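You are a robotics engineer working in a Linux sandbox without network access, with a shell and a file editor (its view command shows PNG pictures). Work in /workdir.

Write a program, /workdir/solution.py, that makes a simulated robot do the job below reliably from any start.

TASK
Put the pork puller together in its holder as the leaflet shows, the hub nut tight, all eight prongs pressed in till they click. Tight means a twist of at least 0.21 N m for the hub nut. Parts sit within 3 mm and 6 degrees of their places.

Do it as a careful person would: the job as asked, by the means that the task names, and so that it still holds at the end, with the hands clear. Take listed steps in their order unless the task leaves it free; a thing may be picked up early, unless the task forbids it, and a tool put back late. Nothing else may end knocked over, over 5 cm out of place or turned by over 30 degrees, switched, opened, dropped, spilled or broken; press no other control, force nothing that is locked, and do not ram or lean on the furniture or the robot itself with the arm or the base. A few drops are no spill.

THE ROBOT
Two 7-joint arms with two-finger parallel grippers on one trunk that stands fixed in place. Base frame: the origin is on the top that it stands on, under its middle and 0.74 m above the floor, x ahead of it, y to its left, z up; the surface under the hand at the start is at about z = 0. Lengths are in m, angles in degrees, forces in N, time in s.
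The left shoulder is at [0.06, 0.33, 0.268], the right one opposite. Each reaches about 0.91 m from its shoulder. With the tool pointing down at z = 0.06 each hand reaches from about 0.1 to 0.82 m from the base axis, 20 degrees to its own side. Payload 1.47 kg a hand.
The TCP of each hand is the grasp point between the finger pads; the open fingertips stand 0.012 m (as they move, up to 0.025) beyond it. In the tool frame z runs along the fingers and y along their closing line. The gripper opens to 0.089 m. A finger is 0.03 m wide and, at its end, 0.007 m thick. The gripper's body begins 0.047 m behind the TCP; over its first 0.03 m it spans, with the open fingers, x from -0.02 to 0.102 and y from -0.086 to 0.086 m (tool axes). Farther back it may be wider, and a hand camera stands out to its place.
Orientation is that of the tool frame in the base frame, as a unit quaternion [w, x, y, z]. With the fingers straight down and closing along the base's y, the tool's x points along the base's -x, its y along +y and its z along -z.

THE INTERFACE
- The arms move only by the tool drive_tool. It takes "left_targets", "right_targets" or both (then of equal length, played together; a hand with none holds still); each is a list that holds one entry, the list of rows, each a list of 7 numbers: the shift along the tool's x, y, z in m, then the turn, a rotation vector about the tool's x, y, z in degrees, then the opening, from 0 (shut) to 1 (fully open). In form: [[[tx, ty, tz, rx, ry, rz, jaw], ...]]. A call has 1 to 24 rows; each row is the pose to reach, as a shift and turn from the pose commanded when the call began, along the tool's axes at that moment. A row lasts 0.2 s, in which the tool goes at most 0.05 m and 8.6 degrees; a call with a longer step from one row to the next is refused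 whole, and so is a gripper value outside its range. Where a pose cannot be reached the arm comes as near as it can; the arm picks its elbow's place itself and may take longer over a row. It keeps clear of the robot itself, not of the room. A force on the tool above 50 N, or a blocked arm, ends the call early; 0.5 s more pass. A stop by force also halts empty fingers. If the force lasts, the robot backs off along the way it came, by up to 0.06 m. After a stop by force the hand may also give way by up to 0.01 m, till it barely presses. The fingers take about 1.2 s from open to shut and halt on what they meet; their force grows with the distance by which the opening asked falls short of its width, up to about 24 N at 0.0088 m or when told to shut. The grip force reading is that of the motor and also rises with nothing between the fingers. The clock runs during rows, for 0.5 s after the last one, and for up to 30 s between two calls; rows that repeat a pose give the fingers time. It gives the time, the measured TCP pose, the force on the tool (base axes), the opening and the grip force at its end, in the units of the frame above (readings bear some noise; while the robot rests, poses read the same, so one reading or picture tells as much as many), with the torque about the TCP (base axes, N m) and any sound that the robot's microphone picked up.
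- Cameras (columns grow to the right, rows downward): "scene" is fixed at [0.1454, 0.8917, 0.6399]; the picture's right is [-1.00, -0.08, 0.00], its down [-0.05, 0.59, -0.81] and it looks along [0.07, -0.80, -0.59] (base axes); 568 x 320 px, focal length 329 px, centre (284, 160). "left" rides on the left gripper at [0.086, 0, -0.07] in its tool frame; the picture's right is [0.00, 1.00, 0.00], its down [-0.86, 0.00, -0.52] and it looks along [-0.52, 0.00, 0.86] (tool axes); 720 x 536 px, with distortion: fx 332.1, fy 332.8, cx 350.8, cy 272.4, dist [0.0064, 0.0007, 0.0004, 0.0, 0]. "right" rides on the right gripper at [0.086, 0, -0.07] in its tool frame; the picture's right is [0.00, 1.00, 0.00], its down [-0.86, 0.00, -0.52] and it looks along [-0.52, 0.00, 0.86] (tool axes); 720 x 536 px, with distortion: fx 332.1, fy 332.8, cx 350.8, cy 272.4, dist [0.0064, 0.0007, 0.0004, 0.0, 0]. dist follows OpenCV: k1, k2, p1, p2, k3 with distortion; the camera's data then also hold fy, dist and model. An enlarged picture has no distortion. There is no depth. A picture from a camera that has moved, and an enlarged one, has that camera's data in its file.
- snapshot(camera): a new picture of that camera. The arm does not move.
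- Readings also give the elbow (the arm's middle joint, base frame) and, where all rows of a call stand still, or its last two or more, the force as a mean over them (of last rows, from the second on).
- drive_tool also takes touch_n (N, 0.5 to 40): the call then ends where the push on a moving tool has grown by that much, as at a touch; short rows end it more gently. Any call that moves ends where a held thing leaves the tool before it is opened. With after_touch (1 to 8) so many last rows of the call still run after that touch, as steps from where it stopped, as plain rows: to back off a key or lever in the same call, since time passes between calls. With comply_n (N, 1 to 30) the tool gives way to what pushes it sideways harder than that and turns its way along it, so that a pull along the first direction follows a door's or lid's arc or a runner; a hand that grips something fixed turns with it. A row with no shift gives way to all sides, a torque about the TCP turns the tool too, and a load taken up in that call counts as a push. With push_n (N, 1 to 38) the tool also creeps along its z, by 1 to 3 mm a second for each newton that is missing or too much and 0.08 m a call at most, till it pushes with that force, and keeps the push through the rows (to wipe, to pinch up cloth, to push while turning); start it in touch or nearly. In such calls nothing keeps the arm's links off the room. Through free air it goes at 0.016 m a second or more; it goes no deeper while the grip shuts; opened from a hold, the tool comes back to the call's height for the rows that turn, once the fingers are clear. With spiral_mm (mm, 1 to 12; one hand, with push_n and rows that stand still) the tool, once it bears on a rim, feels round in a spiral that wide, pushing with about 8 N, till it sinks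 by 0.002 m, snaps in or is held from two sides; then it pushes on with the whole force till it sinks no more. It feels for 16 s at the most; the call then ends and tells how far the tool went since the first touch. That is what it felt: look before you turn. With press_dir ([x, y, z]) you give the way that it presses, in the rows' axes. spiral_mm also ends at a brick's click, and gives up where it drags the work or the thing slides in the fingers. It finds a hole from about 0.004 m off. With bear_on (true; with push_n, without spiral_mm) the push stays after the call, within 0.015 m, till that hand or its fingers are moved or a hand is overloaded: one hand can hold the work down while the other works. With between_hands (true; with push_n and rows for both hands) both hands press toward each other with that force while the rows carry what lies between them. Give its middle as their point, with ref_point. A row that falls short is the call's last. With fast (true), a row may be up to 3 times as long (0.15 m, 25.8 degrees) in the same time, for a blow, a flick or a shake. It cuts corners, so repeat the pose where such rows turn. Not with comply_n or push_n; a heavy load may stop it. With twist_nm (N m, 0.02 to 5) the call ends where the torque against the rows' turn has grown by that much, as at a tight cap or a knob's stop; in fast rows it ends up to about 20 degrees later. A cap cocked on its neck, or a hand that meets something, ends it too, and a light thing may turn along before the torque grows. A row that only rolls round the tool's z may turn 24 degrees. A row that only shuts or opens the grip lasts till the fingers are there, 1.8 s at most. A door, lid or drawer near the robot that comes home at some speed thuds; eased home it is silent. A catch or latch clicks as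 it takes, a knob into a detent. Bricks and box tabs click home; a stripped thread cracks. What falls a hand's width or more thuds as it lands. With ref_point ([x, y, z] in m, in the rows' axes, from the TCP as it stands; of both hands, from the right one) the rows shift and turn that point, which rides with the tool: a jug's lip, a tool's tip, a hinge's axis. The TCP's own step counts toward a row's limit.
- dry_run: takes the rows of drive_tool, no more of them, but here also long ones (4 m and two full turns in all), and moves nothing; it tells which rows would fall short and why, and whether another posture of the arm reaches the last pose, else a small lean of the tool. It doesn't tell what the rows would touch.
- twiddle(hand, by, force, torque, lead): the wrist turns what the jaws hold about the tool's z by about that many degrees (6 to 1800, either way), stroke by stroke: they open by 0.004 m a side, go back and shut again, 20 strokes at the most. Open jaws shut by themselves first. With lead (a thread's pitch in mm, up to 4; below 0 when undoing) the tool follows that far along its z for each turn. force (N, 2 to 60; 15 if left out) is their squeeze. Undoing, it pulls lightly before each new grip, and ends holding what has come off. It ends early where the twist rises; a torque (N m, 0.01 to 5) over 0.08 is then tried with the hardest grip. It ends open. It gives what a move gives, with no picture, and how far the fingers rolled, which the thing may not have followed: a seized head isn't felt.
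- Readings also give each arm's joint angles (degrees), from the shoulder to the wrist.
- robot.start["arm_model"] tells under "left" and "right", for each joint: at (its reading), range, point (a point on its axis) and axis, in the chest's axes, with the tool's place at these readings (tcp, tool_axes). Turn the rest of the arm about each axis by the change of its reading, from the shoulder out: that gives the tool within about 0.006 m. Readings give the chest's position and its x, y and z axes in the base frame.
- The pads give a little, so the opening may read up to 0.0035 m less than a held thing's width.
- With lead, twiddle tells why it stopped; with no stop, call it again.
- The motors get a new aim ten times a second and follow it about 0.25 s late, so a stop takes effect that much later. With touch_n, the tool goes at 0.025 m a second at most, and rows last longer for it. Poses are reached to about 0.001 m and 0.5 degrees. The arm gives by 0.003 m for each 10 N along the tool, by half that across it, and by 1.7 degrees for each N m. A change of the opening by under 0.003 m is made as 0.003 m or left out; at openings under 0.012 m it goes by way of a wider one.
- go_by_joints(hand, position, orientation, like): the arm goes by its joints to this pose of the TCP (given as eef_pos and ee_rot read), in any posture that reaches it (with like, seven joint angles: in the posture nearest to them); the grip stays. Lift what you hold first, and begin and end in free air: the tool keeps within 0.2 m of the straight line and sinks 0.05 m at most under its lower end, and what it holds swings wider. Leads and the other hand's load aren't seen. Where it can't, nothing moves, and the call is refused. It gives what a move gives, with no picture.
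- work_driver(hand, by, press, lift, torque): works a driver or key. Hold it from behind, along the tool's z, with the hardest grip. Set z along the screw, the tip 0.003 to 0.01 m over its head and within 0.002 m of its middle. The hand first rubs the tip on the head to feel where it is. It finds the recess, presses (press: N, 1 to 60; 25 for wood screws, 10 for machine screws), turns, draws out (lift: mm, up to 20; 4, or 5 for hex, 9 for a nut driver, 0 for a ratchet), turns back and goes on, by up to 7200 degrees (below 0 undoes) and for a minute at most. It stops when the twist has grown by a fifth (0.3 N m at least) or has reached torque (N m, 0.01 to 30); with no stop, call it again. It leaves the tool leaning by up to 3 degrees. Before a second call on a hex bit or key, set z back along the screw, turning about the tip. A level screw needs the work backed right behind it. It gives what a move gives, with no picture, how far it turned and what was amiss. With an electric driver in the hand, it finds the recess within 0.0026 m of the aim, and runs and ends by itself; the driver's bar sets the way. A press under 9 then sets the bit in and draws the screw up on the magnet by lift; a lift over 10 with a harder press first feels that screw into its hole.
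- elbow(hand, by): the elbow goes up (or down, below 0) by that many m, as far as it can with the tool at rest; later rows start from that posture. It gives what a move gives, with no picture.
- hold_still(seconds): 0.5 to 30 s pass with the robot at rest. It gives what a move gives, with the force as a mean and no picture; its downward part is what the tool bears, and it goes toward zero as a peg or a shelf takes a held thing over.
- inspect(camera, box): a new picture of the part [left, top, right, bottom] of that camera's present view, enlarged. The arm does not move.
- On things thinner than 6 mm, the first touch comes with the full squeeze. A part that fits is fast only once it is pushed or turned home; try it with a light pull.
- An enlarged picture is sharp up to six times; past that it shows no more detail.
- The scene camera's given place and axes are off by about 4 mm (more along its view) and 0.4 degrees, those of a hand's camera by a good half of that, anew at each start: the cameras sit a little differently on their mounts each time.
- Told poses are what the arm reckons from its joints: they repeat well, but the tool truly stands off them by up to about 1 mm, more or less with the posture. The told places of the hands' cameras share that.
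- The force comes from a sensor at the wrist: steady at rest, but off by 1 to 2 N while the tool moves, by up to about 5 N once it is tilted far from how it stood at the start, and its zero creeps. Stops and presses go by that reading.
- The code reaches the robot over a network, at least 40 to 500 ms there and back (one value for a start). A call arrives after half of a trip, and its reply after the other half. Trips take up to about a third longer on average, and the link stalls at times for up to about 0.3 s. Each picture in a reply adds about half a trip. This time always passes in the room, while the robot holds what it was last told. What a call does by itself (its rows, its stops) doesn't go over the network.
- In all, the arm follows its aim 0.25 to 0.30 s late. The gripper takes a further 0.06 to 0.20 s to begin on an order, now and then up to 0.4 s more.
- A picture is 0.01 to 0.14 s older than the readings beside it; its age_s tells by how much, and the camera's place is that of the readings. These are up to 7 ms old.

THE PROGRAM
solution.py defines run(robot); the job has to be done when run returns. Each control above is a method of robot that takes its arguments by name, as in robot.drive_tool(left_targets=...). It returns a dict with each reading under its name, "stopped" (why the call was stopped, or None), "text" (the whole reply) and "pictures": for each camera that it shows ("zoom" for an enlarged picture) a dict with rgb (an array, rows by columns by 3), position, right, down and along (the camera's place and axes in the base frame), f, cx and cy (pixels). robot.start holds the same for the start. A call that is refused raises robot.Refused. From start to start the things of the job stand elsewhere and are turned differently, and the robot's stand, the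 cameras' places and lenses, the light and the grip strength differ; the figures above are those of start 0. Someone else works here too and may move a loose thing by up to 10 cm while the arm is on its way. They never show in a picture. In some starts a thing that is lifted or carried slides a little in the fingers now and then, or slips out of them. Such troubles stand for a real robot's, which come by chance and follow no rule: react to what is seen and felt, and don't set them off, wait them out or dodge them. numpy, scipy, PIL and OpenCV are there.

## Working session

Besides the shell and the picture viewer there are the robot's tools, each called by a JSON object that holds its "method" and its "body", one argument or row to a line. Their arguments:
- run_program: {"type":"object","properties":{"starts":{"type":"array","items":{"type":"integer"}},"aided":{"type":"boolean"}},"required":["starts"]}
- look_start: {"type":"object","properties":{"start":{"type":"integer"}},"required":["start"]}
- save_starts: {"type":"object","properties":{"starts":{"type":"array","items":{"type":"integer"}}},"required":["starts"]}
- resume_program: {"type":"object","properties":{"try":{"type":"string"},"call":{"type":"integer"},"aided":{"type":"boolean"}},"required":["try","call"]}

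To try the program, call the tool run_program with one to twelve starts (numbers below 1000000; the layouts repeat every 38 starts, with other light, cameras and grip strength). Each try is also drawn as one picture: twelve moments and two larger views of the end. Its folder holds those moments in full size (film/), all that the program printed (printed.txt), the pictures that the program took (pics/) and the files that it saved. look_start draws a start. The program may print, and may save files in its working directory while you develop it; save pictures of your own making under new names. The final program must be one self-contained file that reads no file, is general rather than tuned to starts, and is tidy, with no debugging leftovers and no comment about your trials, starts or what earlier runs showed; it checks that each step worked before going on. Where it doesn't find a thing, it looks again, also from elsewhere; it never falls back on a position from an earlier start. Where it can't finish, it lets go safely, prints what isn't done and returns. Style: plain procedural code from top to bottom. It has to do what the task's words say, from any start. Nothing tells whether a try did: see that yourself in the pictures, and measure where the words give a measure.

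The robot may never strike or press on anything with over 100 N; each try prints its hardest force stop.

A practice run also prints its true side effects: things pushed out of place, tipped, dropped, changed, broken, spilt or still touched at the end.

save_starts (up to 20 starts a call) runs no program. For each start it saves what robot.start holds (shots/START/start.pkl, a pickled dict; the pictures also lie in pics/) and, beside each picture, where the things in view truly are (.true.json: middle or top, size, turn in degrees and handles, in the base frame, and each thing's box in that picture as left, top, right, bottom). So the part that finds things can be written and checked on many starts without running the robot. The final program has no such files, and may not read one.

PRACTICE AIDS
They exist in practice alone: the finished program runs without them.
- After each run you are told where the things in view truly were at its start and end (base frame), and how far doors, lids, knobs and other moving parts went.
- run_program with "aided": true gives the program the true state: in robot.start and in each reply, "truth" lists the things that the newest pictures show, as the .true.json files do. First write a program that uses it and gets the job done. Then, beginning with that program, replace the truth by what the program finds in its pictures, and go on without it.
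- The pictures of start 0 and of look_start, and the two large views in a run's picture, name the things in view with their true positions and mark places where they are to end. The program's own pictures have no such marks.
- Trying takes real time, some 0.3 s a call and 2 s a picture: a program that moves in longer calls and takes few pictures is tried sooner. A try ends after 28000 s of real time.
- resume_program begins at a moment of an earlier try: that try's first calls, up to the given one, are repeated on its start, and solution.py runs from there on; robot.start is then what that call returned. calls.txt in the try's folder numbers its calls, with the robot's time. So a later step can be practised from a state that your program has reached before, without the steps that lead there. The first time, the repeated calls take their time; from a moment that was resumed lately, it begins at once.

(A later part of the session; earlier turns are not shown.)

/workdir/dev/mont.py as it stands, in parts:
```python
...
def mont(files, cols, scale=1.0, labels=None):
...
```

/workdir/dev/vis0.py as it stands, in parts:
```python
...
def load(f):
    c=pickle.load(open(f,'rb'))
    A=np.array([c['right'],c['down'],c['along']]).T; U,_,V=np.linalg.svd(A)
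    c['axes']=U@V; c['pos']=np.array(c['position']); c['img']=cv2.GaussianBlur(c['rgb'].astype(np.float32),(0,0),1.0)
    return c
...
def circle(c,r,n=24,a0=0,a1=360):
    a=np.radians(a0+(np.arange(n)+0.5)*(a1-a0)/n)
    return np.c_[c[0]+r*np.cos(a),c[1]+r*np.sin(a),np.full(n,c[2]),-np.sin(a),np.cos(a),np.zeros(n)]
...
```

```bash
cd /workdir; cat dev/vis0.py; cat dev/holder0.py; cat dev/dims.py; cat dev/kin.py; cat dev/mont.py; cat dev/sv.py; cat dev/pr.sh
```

```text
import numpy as np, cv2, pickle, glob
from scipy.spatial.transform import Rotation as Rot
from scipy.optimize import least_squares
np.set_printoptions(precision=4,suppress=True,linewidth=150)
def load(f):
    c=pickle.load(open(f,'rb'))
    A=np.array([c['right'],c['down'],c['along']]).T; U,_,V=np.linalg.svd(A)
    c['axes']=U@V; c['pos']=np.array(c['position']); c['img']=cv2.GaussianBlur(c['rgb'].astype(np.float32),(0,0),1.0)
    return c
def corrected(c,k):
    d=dict(c); d['pos']=c['pos']+c['axes']@k[:3]; d['axes']=c['axes']@Rot.from_rotvec(k[3:]).as_matrix(); return d
def project(c,P):
    d=(P-c['pos'])@c['axes']
    return d[...,:2]/d[...,2:]*c['f']+[c['cx'],c['cy']]
def circle(c,r,n=24,a0=0,a1=360):
    a=np.radians(a0+(np.arange(n)+0.5)*(a1-a0)/n)
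    return np.c_[c[0]+r*np.cos(a),c[1]+r*np.sin(a),np.full(n,c[2]),-np.sin(a),np.cos(a),np.zeros(n)]
def line(a,b,n=10):
    a,b=np.array(a,float),np.array(b,float); t=(np.arange(n)[:,None]+0.5)/n
    return np.c_[a+(b-a)*t,np.tile((b-a)/np.linalg.norm(b-a),(n,1))]
def rect(x0,x1,y0,y1,z,n=10):
    p=[(x0,y0,z),(x1,y0,z),(x1,y1,z),(x0,y1,z)]
    return np.vstack([line(p[i],p[(i+1)%4],n) for i in range(4)])
def placed(M,p,rv):
    R=Rot.from_rotvec(rv).as_matrix(); return np.c_[M[:,:3]@R.T+p,M[:,3:]@R.T]
def edges(c,M,reach):
    uv=project(c,M[:,:3]); t=project(c,M[:,:3]+1e-4*M[:,3:])-uv; t/=np.linalg.norm(t,axis=1)[:,None]
    n=np.c_[t[:,1],-t[:,0]]
    s=np.arange(-reach-1,reach+1.01,0.5)
    prof=0
    for o in (-2,0,2):
        g=(uv[:,None]+s[None,:,None]*n[:,None]+o*t[:,None]+OFF).astype(np.float32)
        prof=prof+cv2.remap(c['img'],g[...,0],g[...,1],cv2.INTER_LINEAR,borderMode=cv2.BORDER_REPLICATE)/3
    d=np.linalg.norm(prof[:,2:]-prof[:,:-2],axis=2); s=s[1:-1]
    k=np.argmax((d*(1-0.4*(s/reach)**2))[:,1:-1],1)+1; i=np.arange(len(k))
    a,b,e=d[i,k-1],d[i,k],d[i,k+1]
    off=s[k]+0.5*np.clip(0.5*(a-e)/np.minimum(a-2*b+e,-1e-6),-1,1)
    h,w=c['img'].shape[:2]
    ok=(uv[:,0]>3)&(uv[:,0]<w-4)&(uv[:,1]>3)&(uv[:,1]<h-4)
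    return uv+off[:,None]*n,n,b*ok
OFF=0.0
def fit(scene,x0,prior,reaches,thr=1.5):
    x0=np.array(x0,float);x=x0.copy();prior=np.array(prior,float)
    for reach in reaches:
        E=[edges(c,M,reach) for c,M in scene(x)]
        def f(y):
            return np.concatenate([((project(c,M[:,:3])-t)*n).sum(1)*(s>thr) for (c,M),(t,n,s) in zip(scene(x0+y*prior),E)]+[y*0.5])
        o=least_squares(f,(x-x0)/prior,loss='cauchy',f_scale=max(0.7,reach/5),diff_step=None,max_nfev=15); x=x0+o.x*prior
    return x,o.fun[:-len(x)],E
def draw(c,M,col=(255,0,255),im=None):
    im=c['rgb'][...,::-1].copy() if im is None else im
    for u,v in project(c,M[:,:3]): cv2.circle(im,(int(u*16),int(v*16)),14,col,-1,cv2.LINE_AA,4)
    return im
import sys; sys.path.insert(0,'dev')
from vis0 import *; from mont import mont
import vis0
V=[load(f) for f in sorted(glob.glob('runs/007_start0/v*.pkl'))]
for c in V[:2]+V[10:12]:
    print(c['R'].T@(c['pos']-c['tcp']), (c['R'].T@c['axes']).T.ravel(), c['f'],c['cx'],c['cy'])
def model(g):
    sx,sy,sz,sr,lx,lw,ll,lz=g
    return np.vstack([circle([a*sx,b*sy,sz],sr,16) for a in(-1,1) for b in (-1,1)]+[rect(lx-lw,lx+lw,-ll,ll,lz,14)])
def tower(w,z,i):
    return np.vstack([placed(np.vstack([line([w,-w*0.3,z],[w,w,z],8),line([i,-w*0.3,z],[i,w*0.3,z],8)]),0,[0,0,k*np.pi/2]) for k in range(4)])
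for off in (0,-0.5):
  vis0.OFF=off
  for W in (V[0:10:2],V[10:20:2]):
    def scene(x): return [(corrected(c,x[:6]),placed(model(x[9:]),[x[6],x[7],0],[0,0,x[8]])) for c in W]
    x,r,E=fit(scene,[0]*6+[0.2695,0.0495,0.0]+[0.047,0.062,0.013,0.0045,-0.045,0.008,0.04,0.012],[0.002]*3+[0.004]*3+[0.01,0.01,0.1]+[0.003]*8,[14,10,6,4,3,3])
    print(off,x[:3]*1e3,np.degrees(x[3:6]),x[6:8],np.degrees(x[8]),x[9:]*1e3,np.median(abs(r)))
ims=[draw(c,M) for c,M in scene(x)]
k=x[:6]
W=V[11:20:2]
def scene2(y): return [(corrected(c,k),placed(tower(*y[:3]),[x[6]+y[3],x[7]+y[4],0],[0,0,x[8]])) for c in W]
y,r,E=fit(scene2,[0.018,0.046,0.008,0,0],[0.003]*5,[20,10,5,3,3],0.7); print(y*1e3,np.median(abs(r)))
ims=ims[:2]+[ims[4]]+[draw(c,M) for c,M in scene2(y)][2:]
cv2.imwrite('dev/m0.png',mont(ims,3,0.9))
import sys; sys.path.insert(0,'dev')
from vis0 import *; from mont import mont
import vis0
vis0.OFF=-0.5
K={'left':np.r_[np.array([-1.6752,-0.6678,-1.3551])/1e3,np.radians([-0.2842,-0.146,0.0722])],'right':np.r_[np.array([-0.1986,-2.7372,0.0194])/1e3,np.radians([-0.1459,-0.141,-0.0315])]}
def L(run,i):
    c=load(glob.glob(f'runs/{run}*/v{i:03d}.pkl')[0]); return corrected(c,K[c['hand']])
def ortho(c,center,ex,ez,w,h,res=0.1,grid=5):
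    "picture warped on the plane through center spanned by ex, ez (mm)"
    a=np.arange(-w,w,res); b=np.arange(h[1],h[0],-res)
    P=center+(a[None,:,None]*ex+b[:,None,None]*ez)/1e3
    uv=(project(c,P)-0.5).astype(np.float32)
    im=cv2.remap(c['rgb'][...,::-1].copy(),uv[...,0],uv[...,1],cv2.INTER_CUBIC)
    im=(255*(im/255.)**0.7).astype(np.uint8)
    for x in range(-int(w)//grid*grid+grid,int(w),grid):
        u=int((x+w)/res); im[:12,u]=(0,255,255); im[::8,u]=(0,255,255); cv2.putText(im,str(x),(u-8,24),0,0.35,(0,255,255))
    for z in range(int(h[0])//grid*grid+grid,int(h[1]),grid):
        v=int((h[1]-z)/res); im[v,:12]=(0,255,255); im[v,::8]=(0,255,255); cv2.putText(im,str(z),(14,v+4),0,0.35,(0,255,255))
    return im
import numpy as np, pickle
from scipy.spatial.transform import Rotation as Rot
from scipy.optimize import least_squares
np.set_printoptions(precision=4,suppress=True,linewidth=150)
def fk(m,q):
    R=np.eye(3);t=np.array([0,0,0.268]);pts=[];axs=[]
    for a,p,qq,q0 in zip(m['axis'],m['point'],q,m['at']):
        a=np.array(a)/np.linalg.norm(a);p=np.array(p)
        pts.append(R@p+t);axs.append(R@a)
        Q=Rot.from_rotvec(a*np.radians(qq-q0)).as_matrix()
        t=t+R@(p-Q@p);R=R@Q
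    return R@m['tcp']+t, R@np.array(m['tool_axes']).T, np.array(pts),np.array(axs)
if __name__=='__main__':
    for s in (0,2):
      d=pickle.load(open(f'shots/{s}/start.pkl','rb'))
      for h in ('left','right'):
        m=d['arm_model'][h]
        p,R,pts,axs=fk(m,[0]*7)
        print(h,p);print(R);print(np.c_[pts,axs])
    m=d['arm_model']['right']
    for z in (0.02,0.1,0.2,0.3,0.4,0.5):
        s=''
        for r in (0.14,0.17,0.2,0.25,0.3,0.4,0.5,0.6,0.65,0.7):
            def f(x):
                p,R,_,_=fk(m,[0,x[0],0,x[1],0,x[2],0])
                return [p[0]-0.06-r,p[2]-z,R[0,2]*0.2,(R[2,2]+1)*0.2]
            o=least_squares(f,[0,120,70])
            s+=' %4d %3d %3d%s'%(*o.x,'|' if o.cost<1e-6 else 'x')
        print(z,s)
import cv2, numpy as np, sys
def mont(files, cols, scale=1.0, labels=None):
    ims=[cv2.imread(f) if isinstance(f,str) else f for f in files]
    h=max(i.shape[0] for i in ims); w=max(i.shape[1] for i in ims)
    rows=(len(ims)+cols-1)//cols
    out=np.zeros((rows*h,cols*w,3),np.uint8)
    for k,i in enumerate(ims):
        i=i.copy()
        cv2.putText(i,str(labels[k] if labels else k),(5,25),0,0.8,(0,255,255),2)
        out[k//cols*h:k//cols*h+i.shape[0],k%cols*w:k%cols*w+i.shape[1]]=i
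    if scale!=1: out=cv2.resize(out,None,fx=scale,fy=scale,interpolation=cv2.INTER_AREA)
    return out
import sys,glob,pickle; sys.path.insert(0,'dev')
from mont import *
f=sorted(glob.glob(f'runs/{sys.argv[1]}*/v*.pkl'))
V=[pickle.load(open(x,'rb')) for x in f]
idx=eval(sys.argv[2]) if len(sys.argv)>2 else range(len(V))
cols=int(sys.argv[3]) if len(sys.argv)>3 else 5
cv2.imwrite('dev/m0.png',mont([V[i]['rgb'][::-1,::-1,::-1] for i in idx],cols,min(0.9,1900/720/cols),[f"{i} {V[i]['tag']}" for i in idx]))
cut -c1-330 runs/$1*/printed.txt | sed 's/; \(left\|right\) joints allow[^;]*//; s/left_//g; s/right_//g; s/stopped in row.*as much.*/TOUCH/; s/; the commanded.*//'
```

```bash
cd /workdir; ls runs/011_start43 runs/011_start43/pics; cat runs/011_start43/pics/*left.json | head -c 1500; cat shots/5/pics/000_scene.true.json | head -c 3000; python3 -c "
import sys,glob; sys.path.insert(0,'dev')
from mont import *
f=sorted(glob.glob('runs/011_start43/pics/*.png'))
print(f)
cv2.imwrite('dev/m0.png',mont([x for x in f if '000_' not in x][-4:],2,1.0))"
```

```text
runs/011_start43:
calls.txt
film
film.png
pics
printed.txt
solution.py

runs/011_start43/pics:
000_left.json
000_left.png
000_right.json
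000_right.png
000_scene.json
000_scene.png
005_left.json
005_left.png
007_right.json
007_right.png
010_left.json
010_left.png
014_right.json
014_right.png
{"position": [0.3009, -0.0576, 0.3785], "right": [-0.0014, 1.0, 0.0022], "down": [0.8561, 0.0001, 0.5168], "along": [0.5168, 0.0027, -0.8561], "f": 332.1, "cx": 350.8, "cy": 272.4, "fy": 332.8, "dist": [0.0064, 0.0007, 0.0004, 0.0, 0], "model": "radial", "age_s": 0.035}{"position": [0.2686, 0.5814, 0.4738], "right": [0.7668, -0.6419, 0.0017], "down": [-0.6419, -0.7668, 0.0014], "along": [0.0003, -0.0022, -1.0], "f": 332.1, "cx": 350.8, "cy": 272.4, "fy": 332.8, "dist": [0.0064, 0.0007, 0.0004, 0.0, 0], "model": "radial", "age_s": 0.043}{"position": [0.3271, 0.1423, 0.4738], "right": [-0.573, -0.8196, 0.0006], "down": [-0.8196, 0.573, 0.0065], "along": [-0.0055, 0.0033, -1.0], "f": 332.1, "cx": 350.8, "cy": 272.4, "fy": 332.8, "dist": [0.0064, 0.0007, 0.0004, 0.0, 0], "model": "radial", "age_s": 0.044}{"time_s": 0.0, "things": [{"name": "drive shaft", "centre": [0.208, -0.393, 0.092], "size": [0.024, 0.024, 0.156], "yaw": -96.0, "tilt": 0, "foot_top_z": [0.014, 0.17], "box": [295, 159, 307, 223]}, {"name": "splash guard", "centre": [0.166, -0.044, 0.011], "size": [0.156, 0.156, 0.022], "yaw": -77.0, "tilt": 0, "foot_top_z": [0.0, 0.022], "box": [174, 187, 193, 208]}, {"name": "spacer sleeve", "centre": [0.378, -0.294, 0.018], "size": [0.024, 0.024, 0.036], "yaw": 170.0, "tilt": 0, "foot_top_z": [0.0, 0.036], "box": [327, 193, 337, 210]}, {"name": "prong disc", "centre": [0.594, 0.043, 0.012], "size": [0.136, 0.136, 0.024], "yaw": 98.0, "tilt": 0, "foot_top_z": [0.0, 0.024], "box": [292, 156, 316, 170]}, {"name": "hub nut", "centre": [0.334, -0.006, 0.009], "size": [0.028, 0.028, 0.018], "yaw": 40.0, "tilt": 0, "foot_top_z":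 [0.0, 0.018], "box": [248, 175, 258, 184]}, {"name": "long prong", "centre": [0.231, -0.461, 0.054], "size": [0.012, 0.012, 0.078], "yaw": -96.0, "tilt": 0, "foot_top_z": [0.015, 0.093], "box": [329, 205, 337, 240]}, {"name": "long prong", "centre": [0.225, -0.509, 0.054], "size": [0.012, 0.012, 0.078], "yaw": -96.0, "tilt": 0, "foot_top_z": [0.015, 0.093], "box": [344, 213, 352, 250]}, {"name": "long prong", "centre": [0.22, -0.557, 0.054], "size": [0.012, 0.012, 0.078], "yaw": -96.0, "tilt": 0, "foot_top_z": [0.015, 0.093], "box": [361, 222, 370, 261]}, {"name": "long prong", "centre": [0.215, -0.604, 0.054], "size": [0.012, 0.012, 0.078], "yaw": -96.0, "tilt": 0, "foot_top_z": [0.015, 0.093], "box": [380, 233, 390, 274]}, {"name": "short prong", "centre": [0.171, -0.454, 0.043], "size": [0.012, 0.012, 0.056], "yaw": -96.0, "tilt": 0, "foot_top_z": [0.015, 0.071], "box": [302, 222, 309, 247]}, {"name": "short prong", "centre": [0.166, -0.502, 0.043], "size": [0.012, 0.012, 0.056], "yaw": -96.0, "tilt": 0, "foot_top_z": [0.015, 0.071], "box": [317, 231, 324, 258]}, {"name": "short prong", "centre": [0.16, -0.55, 0.043], "size": [0.012, 0.012, 0.056], "yaw": -96.0, "tilt": 0, "foot_top_z": [0.015, 0.071], "box": [333, 242, 341, 270]}, {"name": "short prong", "centre": [0.155, -0.597, 0.043], "size": [0.012, 0.012, 0.056], "yaw": -96.0, "tilt": 0, "foot_top_z": [0.015, 0.071], "box": [350, 254, 359, 283]}, {"name": "leaflet", "centre": [0.512, -0.347, 0.133], "size": [0.42, 0.193, 0.265], "yaw": -90.0, "tilt": 0, "foot_top_z": [0.0, 0.265], "box": [305, 88, 492, 243]}, {"name": "drying rack", "centre": [0.197, -0.495, 0.022], "size": [0.265, 0.11, 0.044], "yaw": -96.0, "tilt": 0, "foot_top_z": [0.0, 0.044], "box": [270, 218, 406, 307]}]}['runs/011_start43/pics/000_left.png',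 'runs/011_start43/pics/000_right.png', 'runs/011_start43/pics/000_scene.png', 'runs/011_start43/pics/005_left.png', 'runs/011_start43/pics/007_right.png', 'runs/011_start43/pics/010_left.png', 'runs/011_start43/pics/014_right.png']
```

View /workdir/dev/m0.png

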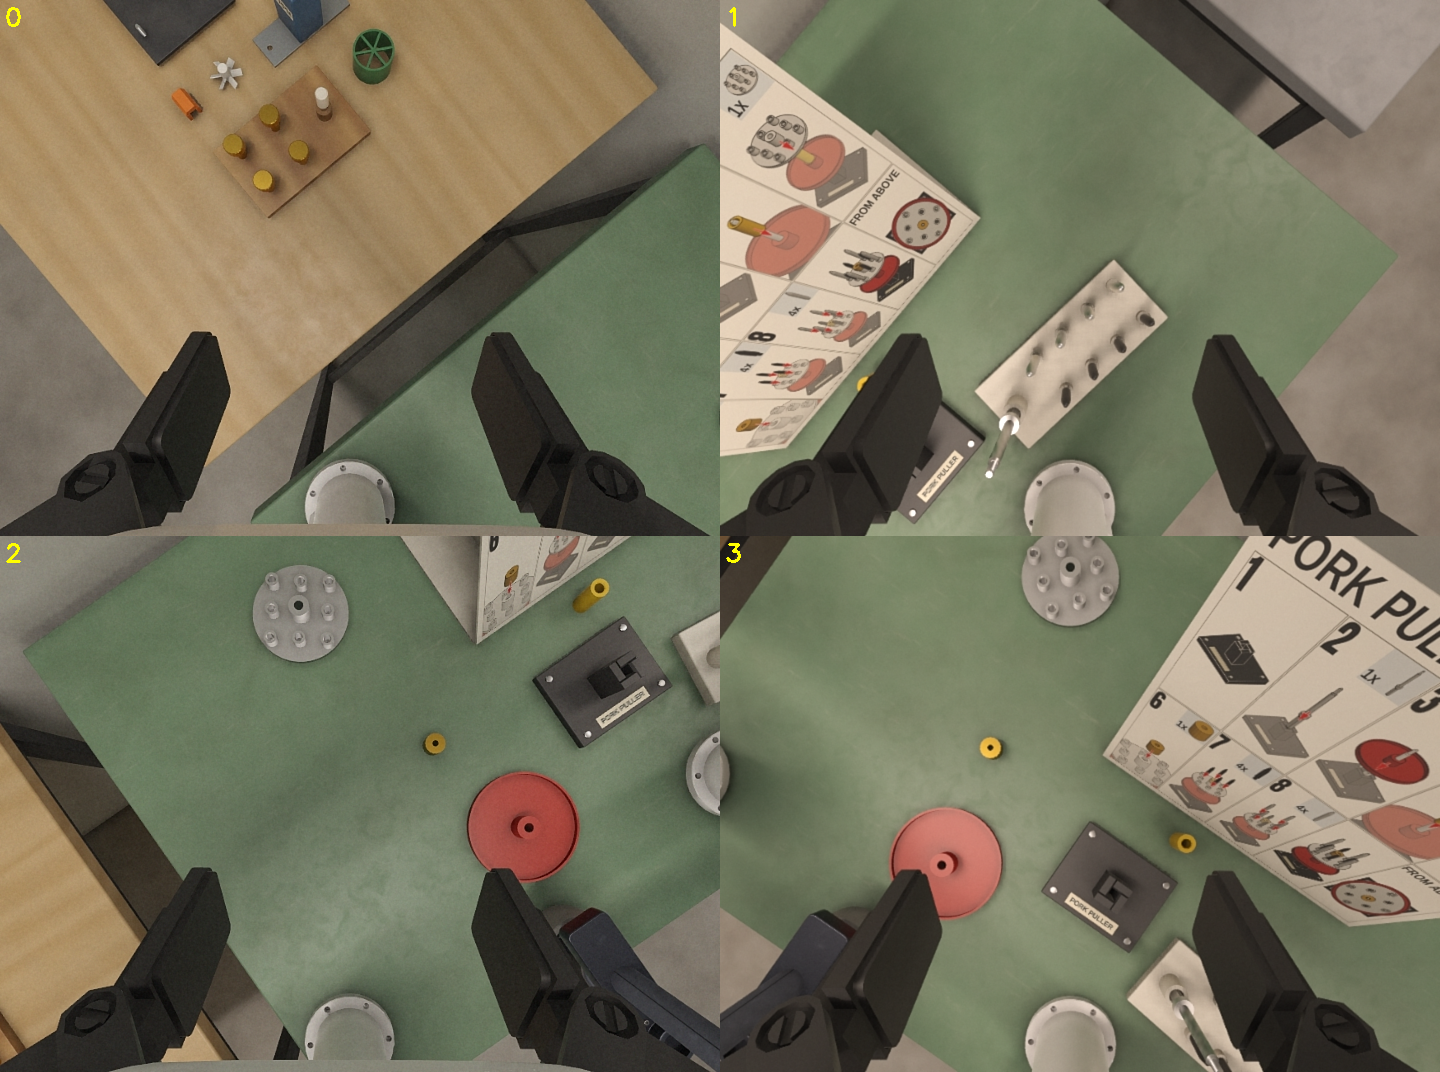

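```bash
cd /workdir; python3 dev/sv.py 010 "range(0,21)" 7; ls runs/010*/ | head -50; grep -n "^go\|to \[" runs/010*/printed.txt | head -5; python3 -c "
import json
for t in json.load(open('shots/0/pics/000_scene.true.json'))['things']: print(t['name'],t['centre'],t['yaw'])"
```

```text
calls.txt
film
film.png
pics
printed.txt
solution.py
v000.pkl
v001.pkl
v002.pkl
v003.pkl
v004.pkl
v005.pkl
v006.pkl
v007.pkl
v008.pkl
v009.pkl
v010.pkl
v011.pkl
v012.pkl
v013.pkl
v014.pkl
v015.pkl
v016.pkl
v017.pkl
v018.pkl
v019.pkl
v020.pkl
v021.pkl
v022.pkl
v023.pkl
v024.pkl
v025.pkl
v026.pkl
v027.pkl
v028.pkl
v029.pkl
v030.pkl
1:left to [0.3999 0.0907 0.3642] at [0.3997 0.0907 0.3649] stop None t 1.3 [-0.3, 0.1, 0.0] 0.0888
2:go left [0.25 0.6  0.33] [0.2499 0.5998 0.3303] [-55. -29.   0. 127.   0.  82.   0.] [-54.6, -29.1, -0.4, 127.4, 0.1, 81.7, 0.1] None 5.0
3:go right [ 0.25 -0.6   0.33] [ 0.2501 -0.6001  0.33  ] [-55. -29.   0. 127.   0.  82.   0.] [-54.3, -28.9, -0.4, 127.3, -0.2, 81.6, 0.4] None 8.9
4:go left [0.316 0.209 0.2  ] [0.3157 0.2083 0.1996] [ 25. -37.   0. 154.   0.  63. -90.] [25.9, -36.7, -0.3, 154.0, -0.5, 62.6, -89.3] None 11.5
5:left to [0.316 0.209 0.13 ] at [0.3153 0.2093 0.1299] stop None t 12.4 [0.2, 0.4, -0.1] 0.0888
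drive shaft [0.304, -0.128, 0.092] -105.0
splash guard [0.316, 0.209, 0.011] 164.0
spacer sleeve [0.346, 0.391, 0.018] 82.0
prong disc [0.205, 0.409, 0.012] -109.0
hub nut [0.444, 0.169, 0.009] -92.0
long prong [0.304, -0.245, 0.054] -105.0
long prong [0.292, -0.291, 0.054] -105.0
long prong [0.28, -0.338, 0.054] -105.0
short prong [0.258, -0.183, 0.043] -105.0
short prong [0.246, -0.23, 0.043] -105.0
short prong [0.234, -0.276, 0.043] -105.0
short prong [0.222, -0.323, 0.043] -105.0
leaflet [0.614, 0.026, 0.133] -99.0
drying rack [0.278, -0.227, 0.022] -105.0
```

View /workdir/dev/m0.png

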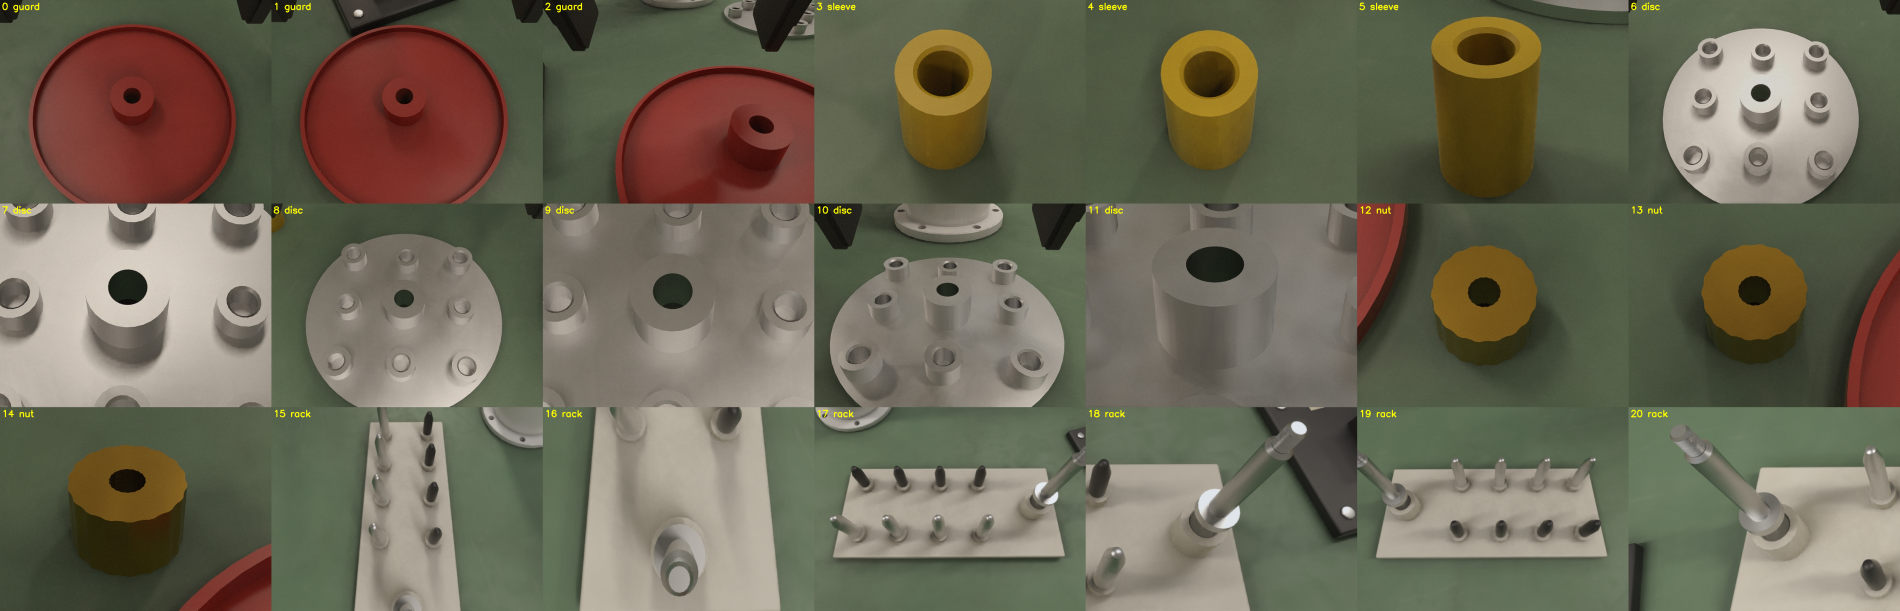

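```bash
mkdir -p /workdir/src; cd /workdir; cat > src/a_head.py <<'EOF'
"""Assembles the pork puller in its holder: shaft, guard, sleeve, disc, nut, short and long prongs.

The hand cameras find the parts by colour and measure them by fitting the outlines of their shapes.
A pose is a pair (position, axes); shapes are written in mm, everything else is in m and degrees.
"""
from types import SimpleNamespace

import cv2
import numpy as np
from scipy.spatial.transform import Rotation

MM = 1e-3
UP = np.array([0.0, 0.0, 1.0])


# ---------------------------------------------------------------- geometry

def turn(vector):
    return Rotation.from_rotvec(vector, degrees=True).as_matrix()


def turn_of(axes):
    return Rotation.from_matrix(axes).as_rotvec(degrees=True)


def wrap(angle, period=360):
    return (angle + period / 2) % period - period / 2


def heading(vector):
    return np.degrees(np.arctan2(vector[1], vector[0]))


def length(vector):
    return np.linalg.norm(vector, axis=-1)


def standing(x, y, z=0.0, yaw=0.0):
    return np.array([x, y, z], float), turn(UP * yaw)


def yaw_of(pose):
    return heading(pose[1][:, 0])


def tilt_of(pose):
    return np.degrees(np.arccos(np.clip(pose[1][2, 2], -1, 1)))


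def to_base(pose, points):
    return np.asarray(points) @ pose[1].T + pose[0]


def to_local(pose, points):
    return (np.asarray(points) - pose[0]) @ pose[1]


def chain(first, second):
    return to_base(first, second[0]), first[1] @ second[1]


def inverse(pose):
    return -pose[0] @ pose[1], pose[1].T


# ---------------------------------------------------------------- shapes

def turned(outer, inner=(), at=(0, 0)):
    """A round solid, given by (radius, height) points of its outside and of its bore."""
    return dict(at=np.array([*at, 0]) * MM, outer=np.array(outer) * MM, inner=np.array(inner).reshape(-1, 2) * MM)


def block(x, y, z):
    low, high = np.array([x, y, z]).T * MM
    return dict(low=low, high=high)

EOF
cat > src/c_fit.py <<'EOF'

def inside(shape, points, margin):
    """Which of the points lie in the shape when it is grown by the margin."""
    found = np.zeros(points.shape[:-1], bool)
    z = points[..., 2]
    for solid in shape:
        if 'low' in solid:
            found |= ((points > solid['low'] - margin) & (points < solid['high'] + margin)).all(-1)
            continue
        outer, inner = solid['outer'], solid['inner']
        r = np.hypot(points[..., 0] - solid['at'][0], points[..., 1] - solid['at'][1])
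        near = (z > outer[0, 1] - margin) & (z < outer[-1, 1] + margin) & (r < outer[:, 0].max() + margin)
        r, height = r[near], z[near]
        hit = r < np.interp(height, outer[:, 1], outer[:, 0]) + margin
        if len(inner):
            hit &= r > np.interp(height, inner[:, 1], inner[:, 0]) - margin
        found[near] |= hit
    return found


def line_points(start, end, spacing):
    """Points along a line, each followed by the line's direction."""
    step = np.subtract(end, start)
    count = int(round(length(step) / spacing))
    along = (np.arange(count)[:, None] + 0.5) / max(count, 1)
    return np.hstack([start + along * step, np.tile(step / max(length(step), 1e-9), (count, 1))])


def ring_points(middle, radius, spacing):
    angle = np.linspace(0, 2 * np.pi, max(8, int(2 * np.pi * radius / spacing)), endpoint=False)
    cos, sin, zero = np.cos(angle), np.sin(angle), 0 * angle
    return np.hstack([middle + radius * np.c_[cos, sin, zero], np.c_[-sin, cos, zero]])


def shape_edges(shape, eye, spacing):
    """Creases and silhouettes of a shape seen from the eye, in the shape's frame."""
    edges = []
    for solid in shape:
        if 'low' in solid:
            corners = np.array([solid['low'], solid['high']])
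            for axis in range(3):
                for i, j in ((0, 0), (0, 1), (1, 0), (1, 1)):
                    ends = corners.copy()
                    ends[:, axis - 1], ends[:, axis - 2] = corners[i, axis - 1], corners[j, axis - 2]
                    edges.append(line_points(*ends, 2 * spacing))
            continue
        at, outer = solid['at'], solid['outer']
        edges += [ring_points(at + UP * z, r, spacing) for r, z in np.vstack([outer, solid['inner']]) if r > 0]
        sight = eye - at
        for (r0, z0), (r1, z1) in zip(outer, outer[1:]):
            if z1 - z0 > spacing:
                cosine = (r0 + (r1 - r0) * (sight[2] - z0) / (z1 - z0)) / length(sight[:2])
                for side in (-1, 1) if abs(cosine) < 1 else ():
                    out = turn(UP * (heading(sight) + side * np.degrees(np.arccos(cosine))))[:, 0]
                    edges.append(line_points(at + out * r0 + UP * z0, at + out * r1 + UP * z1, spacing))
    return np.vstack(edges)


def unhidden(points, eye, bodies):
    """Which of the points can be seen from the eye past the bodies, pairs of shape and pose."""
    ways = (eye - points) / length(eye - points)[:, None]
    steps = np.r_[0.3, 0.6, 1, 1.5, np.arange(2, 30, 1.5), np.arange(30, 330, 5)] * MM
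    rays = points[:, None] + steps[:, None] * ways[:, None]
    clear = np.ones(len(points), bool)
    for shape, pose in bodies:
        clear[clear] = ~inside(shape, to_local(pose, rays[clear]), -0.1 * MM).any(1)
    return clear


# ---------------------------------------------------------------- measuring in pictures

def project(view, points):
    local = to_local(view.pose, points)
    flat = local[..., :2] / np.maximum(local[..., 2:], 1e-3)
    flat = flat * (1 + view.bulge * (flat ** 2).sum(-1, keepdims=True))
    return flat * view.focal + view.centre


def in_picture(view, pixels):
    return ((pixels > 3) & (pixels < np.array(view.rgb.shape[1::-1]) - 4)).all(-1)


def sample(image, pixels):
    pixels = np.asarray(pixels, np.float32)
    return cv2.remap(image, pixels[..., 0], pixels[..., 1], cv2.INTER_LINEAR, borderMode=cv2.BORDER_REPLICATE)


def prepare(view):
    """Adds a smoothed picture, its noise and a field of edge directions that ignores contrast."""
    view.smooth = cv2.GaussianBlur(np.sqrt(view.rgb.astype(np.float32) + 8), (0, 0), 1.0)
    gx, gy = (cv2.Sobel(view.smooth, cv2.CV_32F, *order, scale=0.125) for order in ((1, 0), (0, 1)))
    xx, yy, xy = (gx * gx).sum(2), (gy * gy).sum(2), (gx * gy).sum(2)
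    view.noise = max(float(np.sqrt(np.median(xx + yy))), 0.012)
    view.field = np.dstack([xx - yy, 2 * xy]) / (xx + yy + (3 * view.noise) ** 2)[..., None]
    return view


def visible_edges(view, shape, pose, others=()):
    """Points on the edges of a placed shape that the view shows, and the edges' normals in the picture."""
    eye = view.pose[0]
    spacing = max(1.0 * MM, 7 * length(pose[0] - eye) / view.focal[0])
    edges = shape_edges(shape, to_local(pose, eye), min(spacing, 4 * MM))
    points, ways = to_base(pose, edges[:, :3]), edges[:, 3:] @ pose[1].T
    keep = in_picture(view, project(view, points))
    keep[keep] = unhidden(points[keep], eye, [(shape, pose), *view.screens, *others])
    points, ways = points[keep], ways[keep]
    along = project(view, points + ways * 1e-4) - project(view, points)
    return points, along[:, ::-1] * [1, -1] / (length(along)[:, None] + 1e-12)


def edge_offsets(view, pixels, normals, reach):
    """For each pixel, how far along its normal the best edge lies, and how clear that edge is (0 to 1)."""
    steps = np.arange(-reach - 1, reach + 1.01, 0.5)
    across = pixels[:, None] + steps[:, None] * normals[:, None]
    along = (normals[:, ::-1] * [1, -1])[:, None]
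    profile = sum(sample(view.smooth, across + side * along) for side in (-2, 0, 2)) / 3
    slope = length(profile[:, 2:] - profile[:, :-2]) / view.noise
    steps = steps[1:-1]
    peak = (slope[:, 1:-1] >= slope[:, :-2]) & (slope[:, 1:-1] >= slope[:, 2:])
    merit = peak * slope[:, 1:-1] / (slope[:, 1:-1] + 3) * (1 - 0.5 * (steps[1:-1] / reach) ** 2)
    best, rows = merit.argmax(1) + 1, np.arange(len(pixels))
    before, top, after = slope[rows, best - 1], slope[rows, best], slope[rows, best + 1]
    offsets = steps[best] + np.clip(0.25 * (before - after) / np.minimum(before - 2 * top + after, -1e-6), -0.5, 0.5)
    return offsets, peak[rows, best - 1] * top ** 2 / (top ** 2 + 6)


def edge_support(view, pixels, normals, blur):
    """How well the picture's edges run through each set of pixels (one set a row) across the normals."""
    field = sample(cv2.GaussianBlur(view.field, (0, 0), blur), pixels)
    doubled = np.c_[normals[:, 0] ** 2 - normals[:, 1] ** 2, 2 * normals[:, 0] * normals[:, 1]].astype(np.float32)
    return field.reshape(len(pixels), -1) @ doubled.ravel()


def pixel_slopes(pixels_at, values, spread):
    """The pixels at the values, and how they move with each value per unit of its spread."""
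    pixels = pixels_at(values)
    nudges = np.diag(spread * 1e-3)
    slopes = [[(moved - here) * 1e3 for moved, here in zip(pixels_at(values + nudge), pixels)] for nudge in nudges]
    return pixels, [np.stack(of_view, -1) for of_view in zip(*slopes)]


def settle(views, normals, pixels_at, values, spread, reaches=(5, 3, 2, 2)):
    """Moves the values, kept near zero by their spread, till the model's pixels lie on edges.

    Returns them with the share of the model's edge points that are met.
    """
    for reach in reaches:
        pixels, slopes = pixel_slopes(pixels_at, values, spread)
        offsets, clear = np.hstack([edge_offsets(*found, reach) for found in zip(views, pixels, normals)])
        rates = np.einsum('nik,ni->nk', np.vstack(slopes), np.vstack(normals))
        prior, step = values / np.maximum(spread, 1e-12), np.zeros(len(values))
        for _ in range(6):
            weights = 0.2 * clear / (1 + ((offsets - rates @ step) / (0.3 * reach)) ** 2)
            weighted = rates.T * weights
            step = np.linalg.solve(weighted @ rates + np.eye(len(values)), weighted @ offsets - prior)
        values = values + step * spread
    return values, float(np.mean(clear * (abs(offsets - rates @ step) < 1.2)))


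def grid_starts(views, normals, pixels_at, search):
    """The few best values on a grid that spans the search range, and the grid's pitch in pixels."""
    pixels, slopes = pixel_slopes(pixels_at, 0 * search, search)
    spans = np.percentile(abs(np.einsum('nik,ni->nk', np.vstack(slopes), np.vstack(normals))), 85, axis=0)
    pitch = 2.0
    while np.prod(2 * (spans // pitch) + 1) > 12000:
        pitch *= 1.15
    ticks = [np.linspace(-1, 1, 2 * int(n) + 1) if n else [0] for n in spans // pitch]
    grid = np.stack(np.meshgrid(*ticks), -1).reshape(-1, len(search)).astype(np.float32)
    support = 0
    for view, here, slope, normal in zip(views, pixels, slopes, normals):
        few = slice(None, None, len(here) // 300 + 1)
        moved = (grid @ slope[few].reshape(-1, len(search)).T.astype(np.float32)).reshape(len(grid), -1, 2)
        support = support + edge_support(view, moved + here[few].astype(np.float32), normal[few], 0.5 * pitch)
    starts = []
    for _ in range(3):
        starts.append(grid[support.argmax()])
        support[(abs(grid - starts[-1]) * spans < 2.5 * pitch).all(1)] = -np.inf
    return [start * search for start in starts], pitch


def shifted(pose, values, frame):
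    """The pose after a shift and a turn (six values) along and about the axes of the frame."""
    spin = turn(frame[1] @ values[3:])
    return frame[0] + frame[1] @ values[:3] + spin @ (pose[0] - frame[0]), spin @ pose[1]


def fit(views, shape, pose, spread, search=None, frame=None, others=()):
    """Fits a shape to the views from a rough pose; returns the pose and the share of its edges that are met.

    Spread (how far each value is free) and search (how far it is scanned) are three shifts in mm and three
    turns in degrees, in the frame, which is upright at the pose unless given.
    """
    units = np.array([MM, MM, MM, 1, 1, 1])
    frame = frame or (pose[0], np.eye(3))

    def model(start):
        placed = shifted(pose, start, frame)
        found = [(view, *visible_edges(view, shape, placed, others)) for view in views]
        found = [(view, to_local(placed, points), normals) for view, points, normals in found if len(points) > 15]

        def pixels_at(values):
            moved = shifted(pose, values, frame)
            return [project(view, to_base(moved, points)) for view, points, _ in found]
        return [view for view, _, _ in found], [normals for _, _, normals in found], pixels_at

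    starts, pitch = [np.zeros(6)], 4
    if search is not None and (seen := model(starts[0]))[0]:
        starts, pitch = grid_starts(*seen, np.array(search) * units)
    best = np.zeros(6), 0.0
    for start in starts:
        seen = model(start)
        if seen[0]:
            result = settle(*seen, start, np.array(spread) * units, (np.ceil(pitch) + 2, 4, 3, 2, 2))
            best = max(best, result, key=lambda entry: entry[1])
    return shifted(pose, best[0], frame), best[1]

EOF
cat > dev/lib.py <<'EOF'
import sys,glob,pickle,json,time; sys.path.insert(0,'/workdir/dev')
from mont import mont
for f in ('a_head','c_fit'): exec(open(f'/workdir/src/{f}.py').read())
np.set_printoptions(precision=2,suppress=True,linewidth=170)
K={'left':np.r_[np.array([-1.6752,-0.6678,-1.3551])/1e3,[-0.2842,-0.146,0.0722]],'right':np.r_[np.array([-0.1986,-2.7372,0.0194])/1e3,[-0.1459,-0.141,-0.0315]]}
def L(run,i):
    c=pickle.load(open(glob.glob(f'/workdir/runs/{run}*/v{i:03d}.pkl')[0],'rb'))
    A=np.array([c['right'],c['down'],c['along']]).T; U,_,V=np.linalg.svd(A); k=K[c['hand']]
    v=SimpleNamespace(rgb=c['rgb'],pose=chain((np.array(c['position']),U@V),(k[:3],turn(k[3:]))),focal=np.array([c['f']]*2),centre=np.array([c['cx'],c['cy']])-0.5,bulge=0,screens=[],tcp=(c['tcp'],c['R']))
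    return prepare(v)
def overlay(v,bodies,gain=1):
    im=np.clip(v.rgb[...,::-1].astype(float)*gain,0,255).astype(np.uint8).copy()
    for shape,pose in bodies:
        P,n=visible_edges(v,shape,pose,[b for b in bodies if b[0] is not shape])
        if not len(P): continue
        px=project(v,P); o,c=edge_offsets(v,px,n,2)
        for (a,b),oo,cc in zip(px,o,c): cv2.circle(im,(int(a*16),int(b*16)),16,(0,255,0) if cc>0.4 and abs(oo)<1.2 else (255,0,255),-1,cv2.LINE_AA,4)
    return im
def fitdims(views,make,g0,gs,poses,ps,reaches=(14,10,7,5,4,3,2,2)):
    "make(g)->shape; poses per group of views"
    g0=np.array(g0,float); ng=len(g0); units=np.array([MM]*3+[1]*3)
    spread=np.r_[gs,np.tile(np.array(ps)*units,len(poses))]; x=np.zeros(len(spread))
    def place(x,i): return shifted(poses[i],x[ng+6*i:ng+6*i+6],(poses[i][0],np.eye(3)))
    for reach in reaches:
        H=np.eye(len(x)); b=-x/np.maximum(spread,1e-12); rows=[];offs=[];cl=[]
        for i,grp in enumerate(views):
            for v in grp:
                P,n=visible_edges(v,make(g0+x[:ng]),place(x,i)); px=project(v,P); o,c=edge_offsets(v,px,n,reach)
                J=[]
                from scipy.spatial import cKDTree
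                for k in range(len(x)):
                    y=x.copy(); y[k]+=spread[k]*1e-3
                    if k<ng:
                        eye=to_local(place(x,i),v.pose[0]); sp=min(4*MM,max(MM,7*length(place(x,i)[0]-v.pose[0])/v.focal[0]))
                        E=to_base(place(y,i),shape_edges(make(g0+y[:ng]),eye,sp)[:,:3]); d,j=cKDTree(E).query(P); Q=np.where((d<2e-5)[:,None],E[j],P)
                    else: Q=to_base(place(y,i),to_local(place(x,i),P))
                    J.append(((project(v,Q)-px)*n).sum(1)*1e3)
                rows.append(np.array(J).T);offs.append(o);cl.append(c)
        J=np.vstack(rows);o=np.hstack(offs);c=np.hstack(cl);st=np.zeros(len(x))
        for _ in range(8):
            w=0.2*c/(1+((o-J@st)/(0.3*reach))**2); st=np.linalg.solve((J.T*w)@J+H,(J.T*w)@o+b)
        x=x+st*spread
    print('dims',g0+x[:ng],'q',np.mean(c*(abs(o-J@st)<1.2)))
    out=[place(x,i) for i in range(len(poses))]
    for p in out: print('  pose',p[0]*1e3,round(yaw_of(p),2),round(tilt_of(p),2))
    return g0+x[:ng],out
EOF
cat > dev/d2.py <<'EOF'
exec(open('/workdir/dev/lib.py').read())
ims=[]
def do(idx,make,g0,pose,gs=1.5,yaw=0):
    V=[L('010',i) for i in idx]; P=[]
    for v in V:
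        t=time.process_time(); p,q=fit([v],make(g0),pose,[5,5,0,0,0,yaw],[4,4,0,0,0,yaw]); P.append(p); print('   first',p[0]*1e3,round(q,2),round(v.noise,3),round(time.process_time()-t,2))
    g,P=fitdims([[v] for v in V],make,g0,[gs]*len(g0),P,[3,3,0.2,0,0,yaw])
    for v,p in zip(V,P): ims.append(overlay(v,[(make(g),p)],1.3))
guard=lambda g:[turned([(g[0],g[4]),(g[0],g[1])],[(g[2],g[4]),(g[2],g[1])]),turned([(g[3],0),(g[3],g[6])],[(g[0],0),(g[0],g[4]),(g[5],g[4]+.01),(g[5],g[6])])]
do([0,1],guard,[16,22,6.5,78,3,75,10],standing(.316,.209))
sleeve=lambda g:[turned([(g[0],0),(g[0],g[1])],[(g[2],0),(g[2],g[1]-g[4]),(g[3],g[1])])]
do([3,4,5],sleeve,[12,36,6.5,7.5,1.5],standing(.346,.391),0.5)
nut=lambda g:[turned([(g[0],0),(g[0],g[1])],[(g[2],0),(g[2],g[1])])]
do([12,13,14],nut,[13.7,18,4.3],standing(.444,.169),0.5)
def disc(g):
    s=[turned([(g[0],0),(g[0],g[1])],[(g[4],0),(g[4],g[1])]),turned([(g[2],g[1]),(g[2],g[3])],[(g[4],g[1]),(g[4],g[3])])]
    for k in range(8):
        r=g[5+(k+1)%2]; a=np.radians(45*k)
        s.append(turned([(g[7],g[1]),(g[7],g[8])],[(g[9],g[1]),(g[9],g[8]-g[11]),(g[10],g[8])],at=(r*np.cos(a),r*np.sin(a))))
    return s
do([6,8,10],disc,[68,4,14,24,6.5,37,54,8,15,4.7,6,2],standing(.205,.409,0,-109),1.5,3)
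cv2.imwrite('dev/m0.png',mont([ims[i] for i in (0,2,4,7,8,10)],3,0.9))
EOF
python3 dev/d2.py
```

```text
   first [316.35 209.89   0.  ] 0.6 0.057 0.12
   first [316.25 210.43   0.  ] 0.67 0.06 0.13
dims [15.96 22.21  6.36 77.99  3.37 74.84  9.32] q 0.9205814
  pose [316.29 209.81  -0.07] 0.0 0.0
  pose [316.33 210.51   0.07] 0.0 0.0
   first [346.91 392.25   0.  ] 0.86 0.049 0.06
   first [346.49 392.46   0.  ] 0.87 0.05 0.06
   first [347.07 393.12   0.  ] 0.82 0.055 0.06
dims [12.01 35.96  6.44  7.46  1.02] q 0.94180655
  pose [346.91 392.29  -0.05] 0.0 0.0
  pose [346.47 392.5    0.09] 0.0 0.0
  pose [346.93 393.11  -0.07] 0.0 0.0
   first [443.97 169.3    0.  ] 0.34 0.054 0.06
   first [443.97 170.44   0.  ] 0.33 0.055 0.06
   first [444.53 170.11   0.  ] 0.36 0.055 0.06
dims [14.09 17.99  4.34] q 0.5908303
  pose [444.14 169.54  -0.03] 0.0 0.0
  pose [443.99 169.95  -0.02] 0.0 0.0
  pose [444.19 169.75   0.11] 0.0 0.0
   first [205.59 410.7    0.  ] 0.35 0.048 0.25
   first [204.95 410.4    0.  ] 0.35 0.05 0.26
   first [205.31 411.04   0.  ] 0.31 0.055 0.28
dims [68.28  4.5  14.08 23.48  6.38 37.42 54.69  7.26 14.33  5.13  6.5   2.9 ] q 0.491183
  pose [205.38 410.97  -0.07] -110.35 0.0
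  pose [205.16 410.15   0.06] -107.32 0.0
  pose [204.98 410.7    0.03] -108.83 0.0
```

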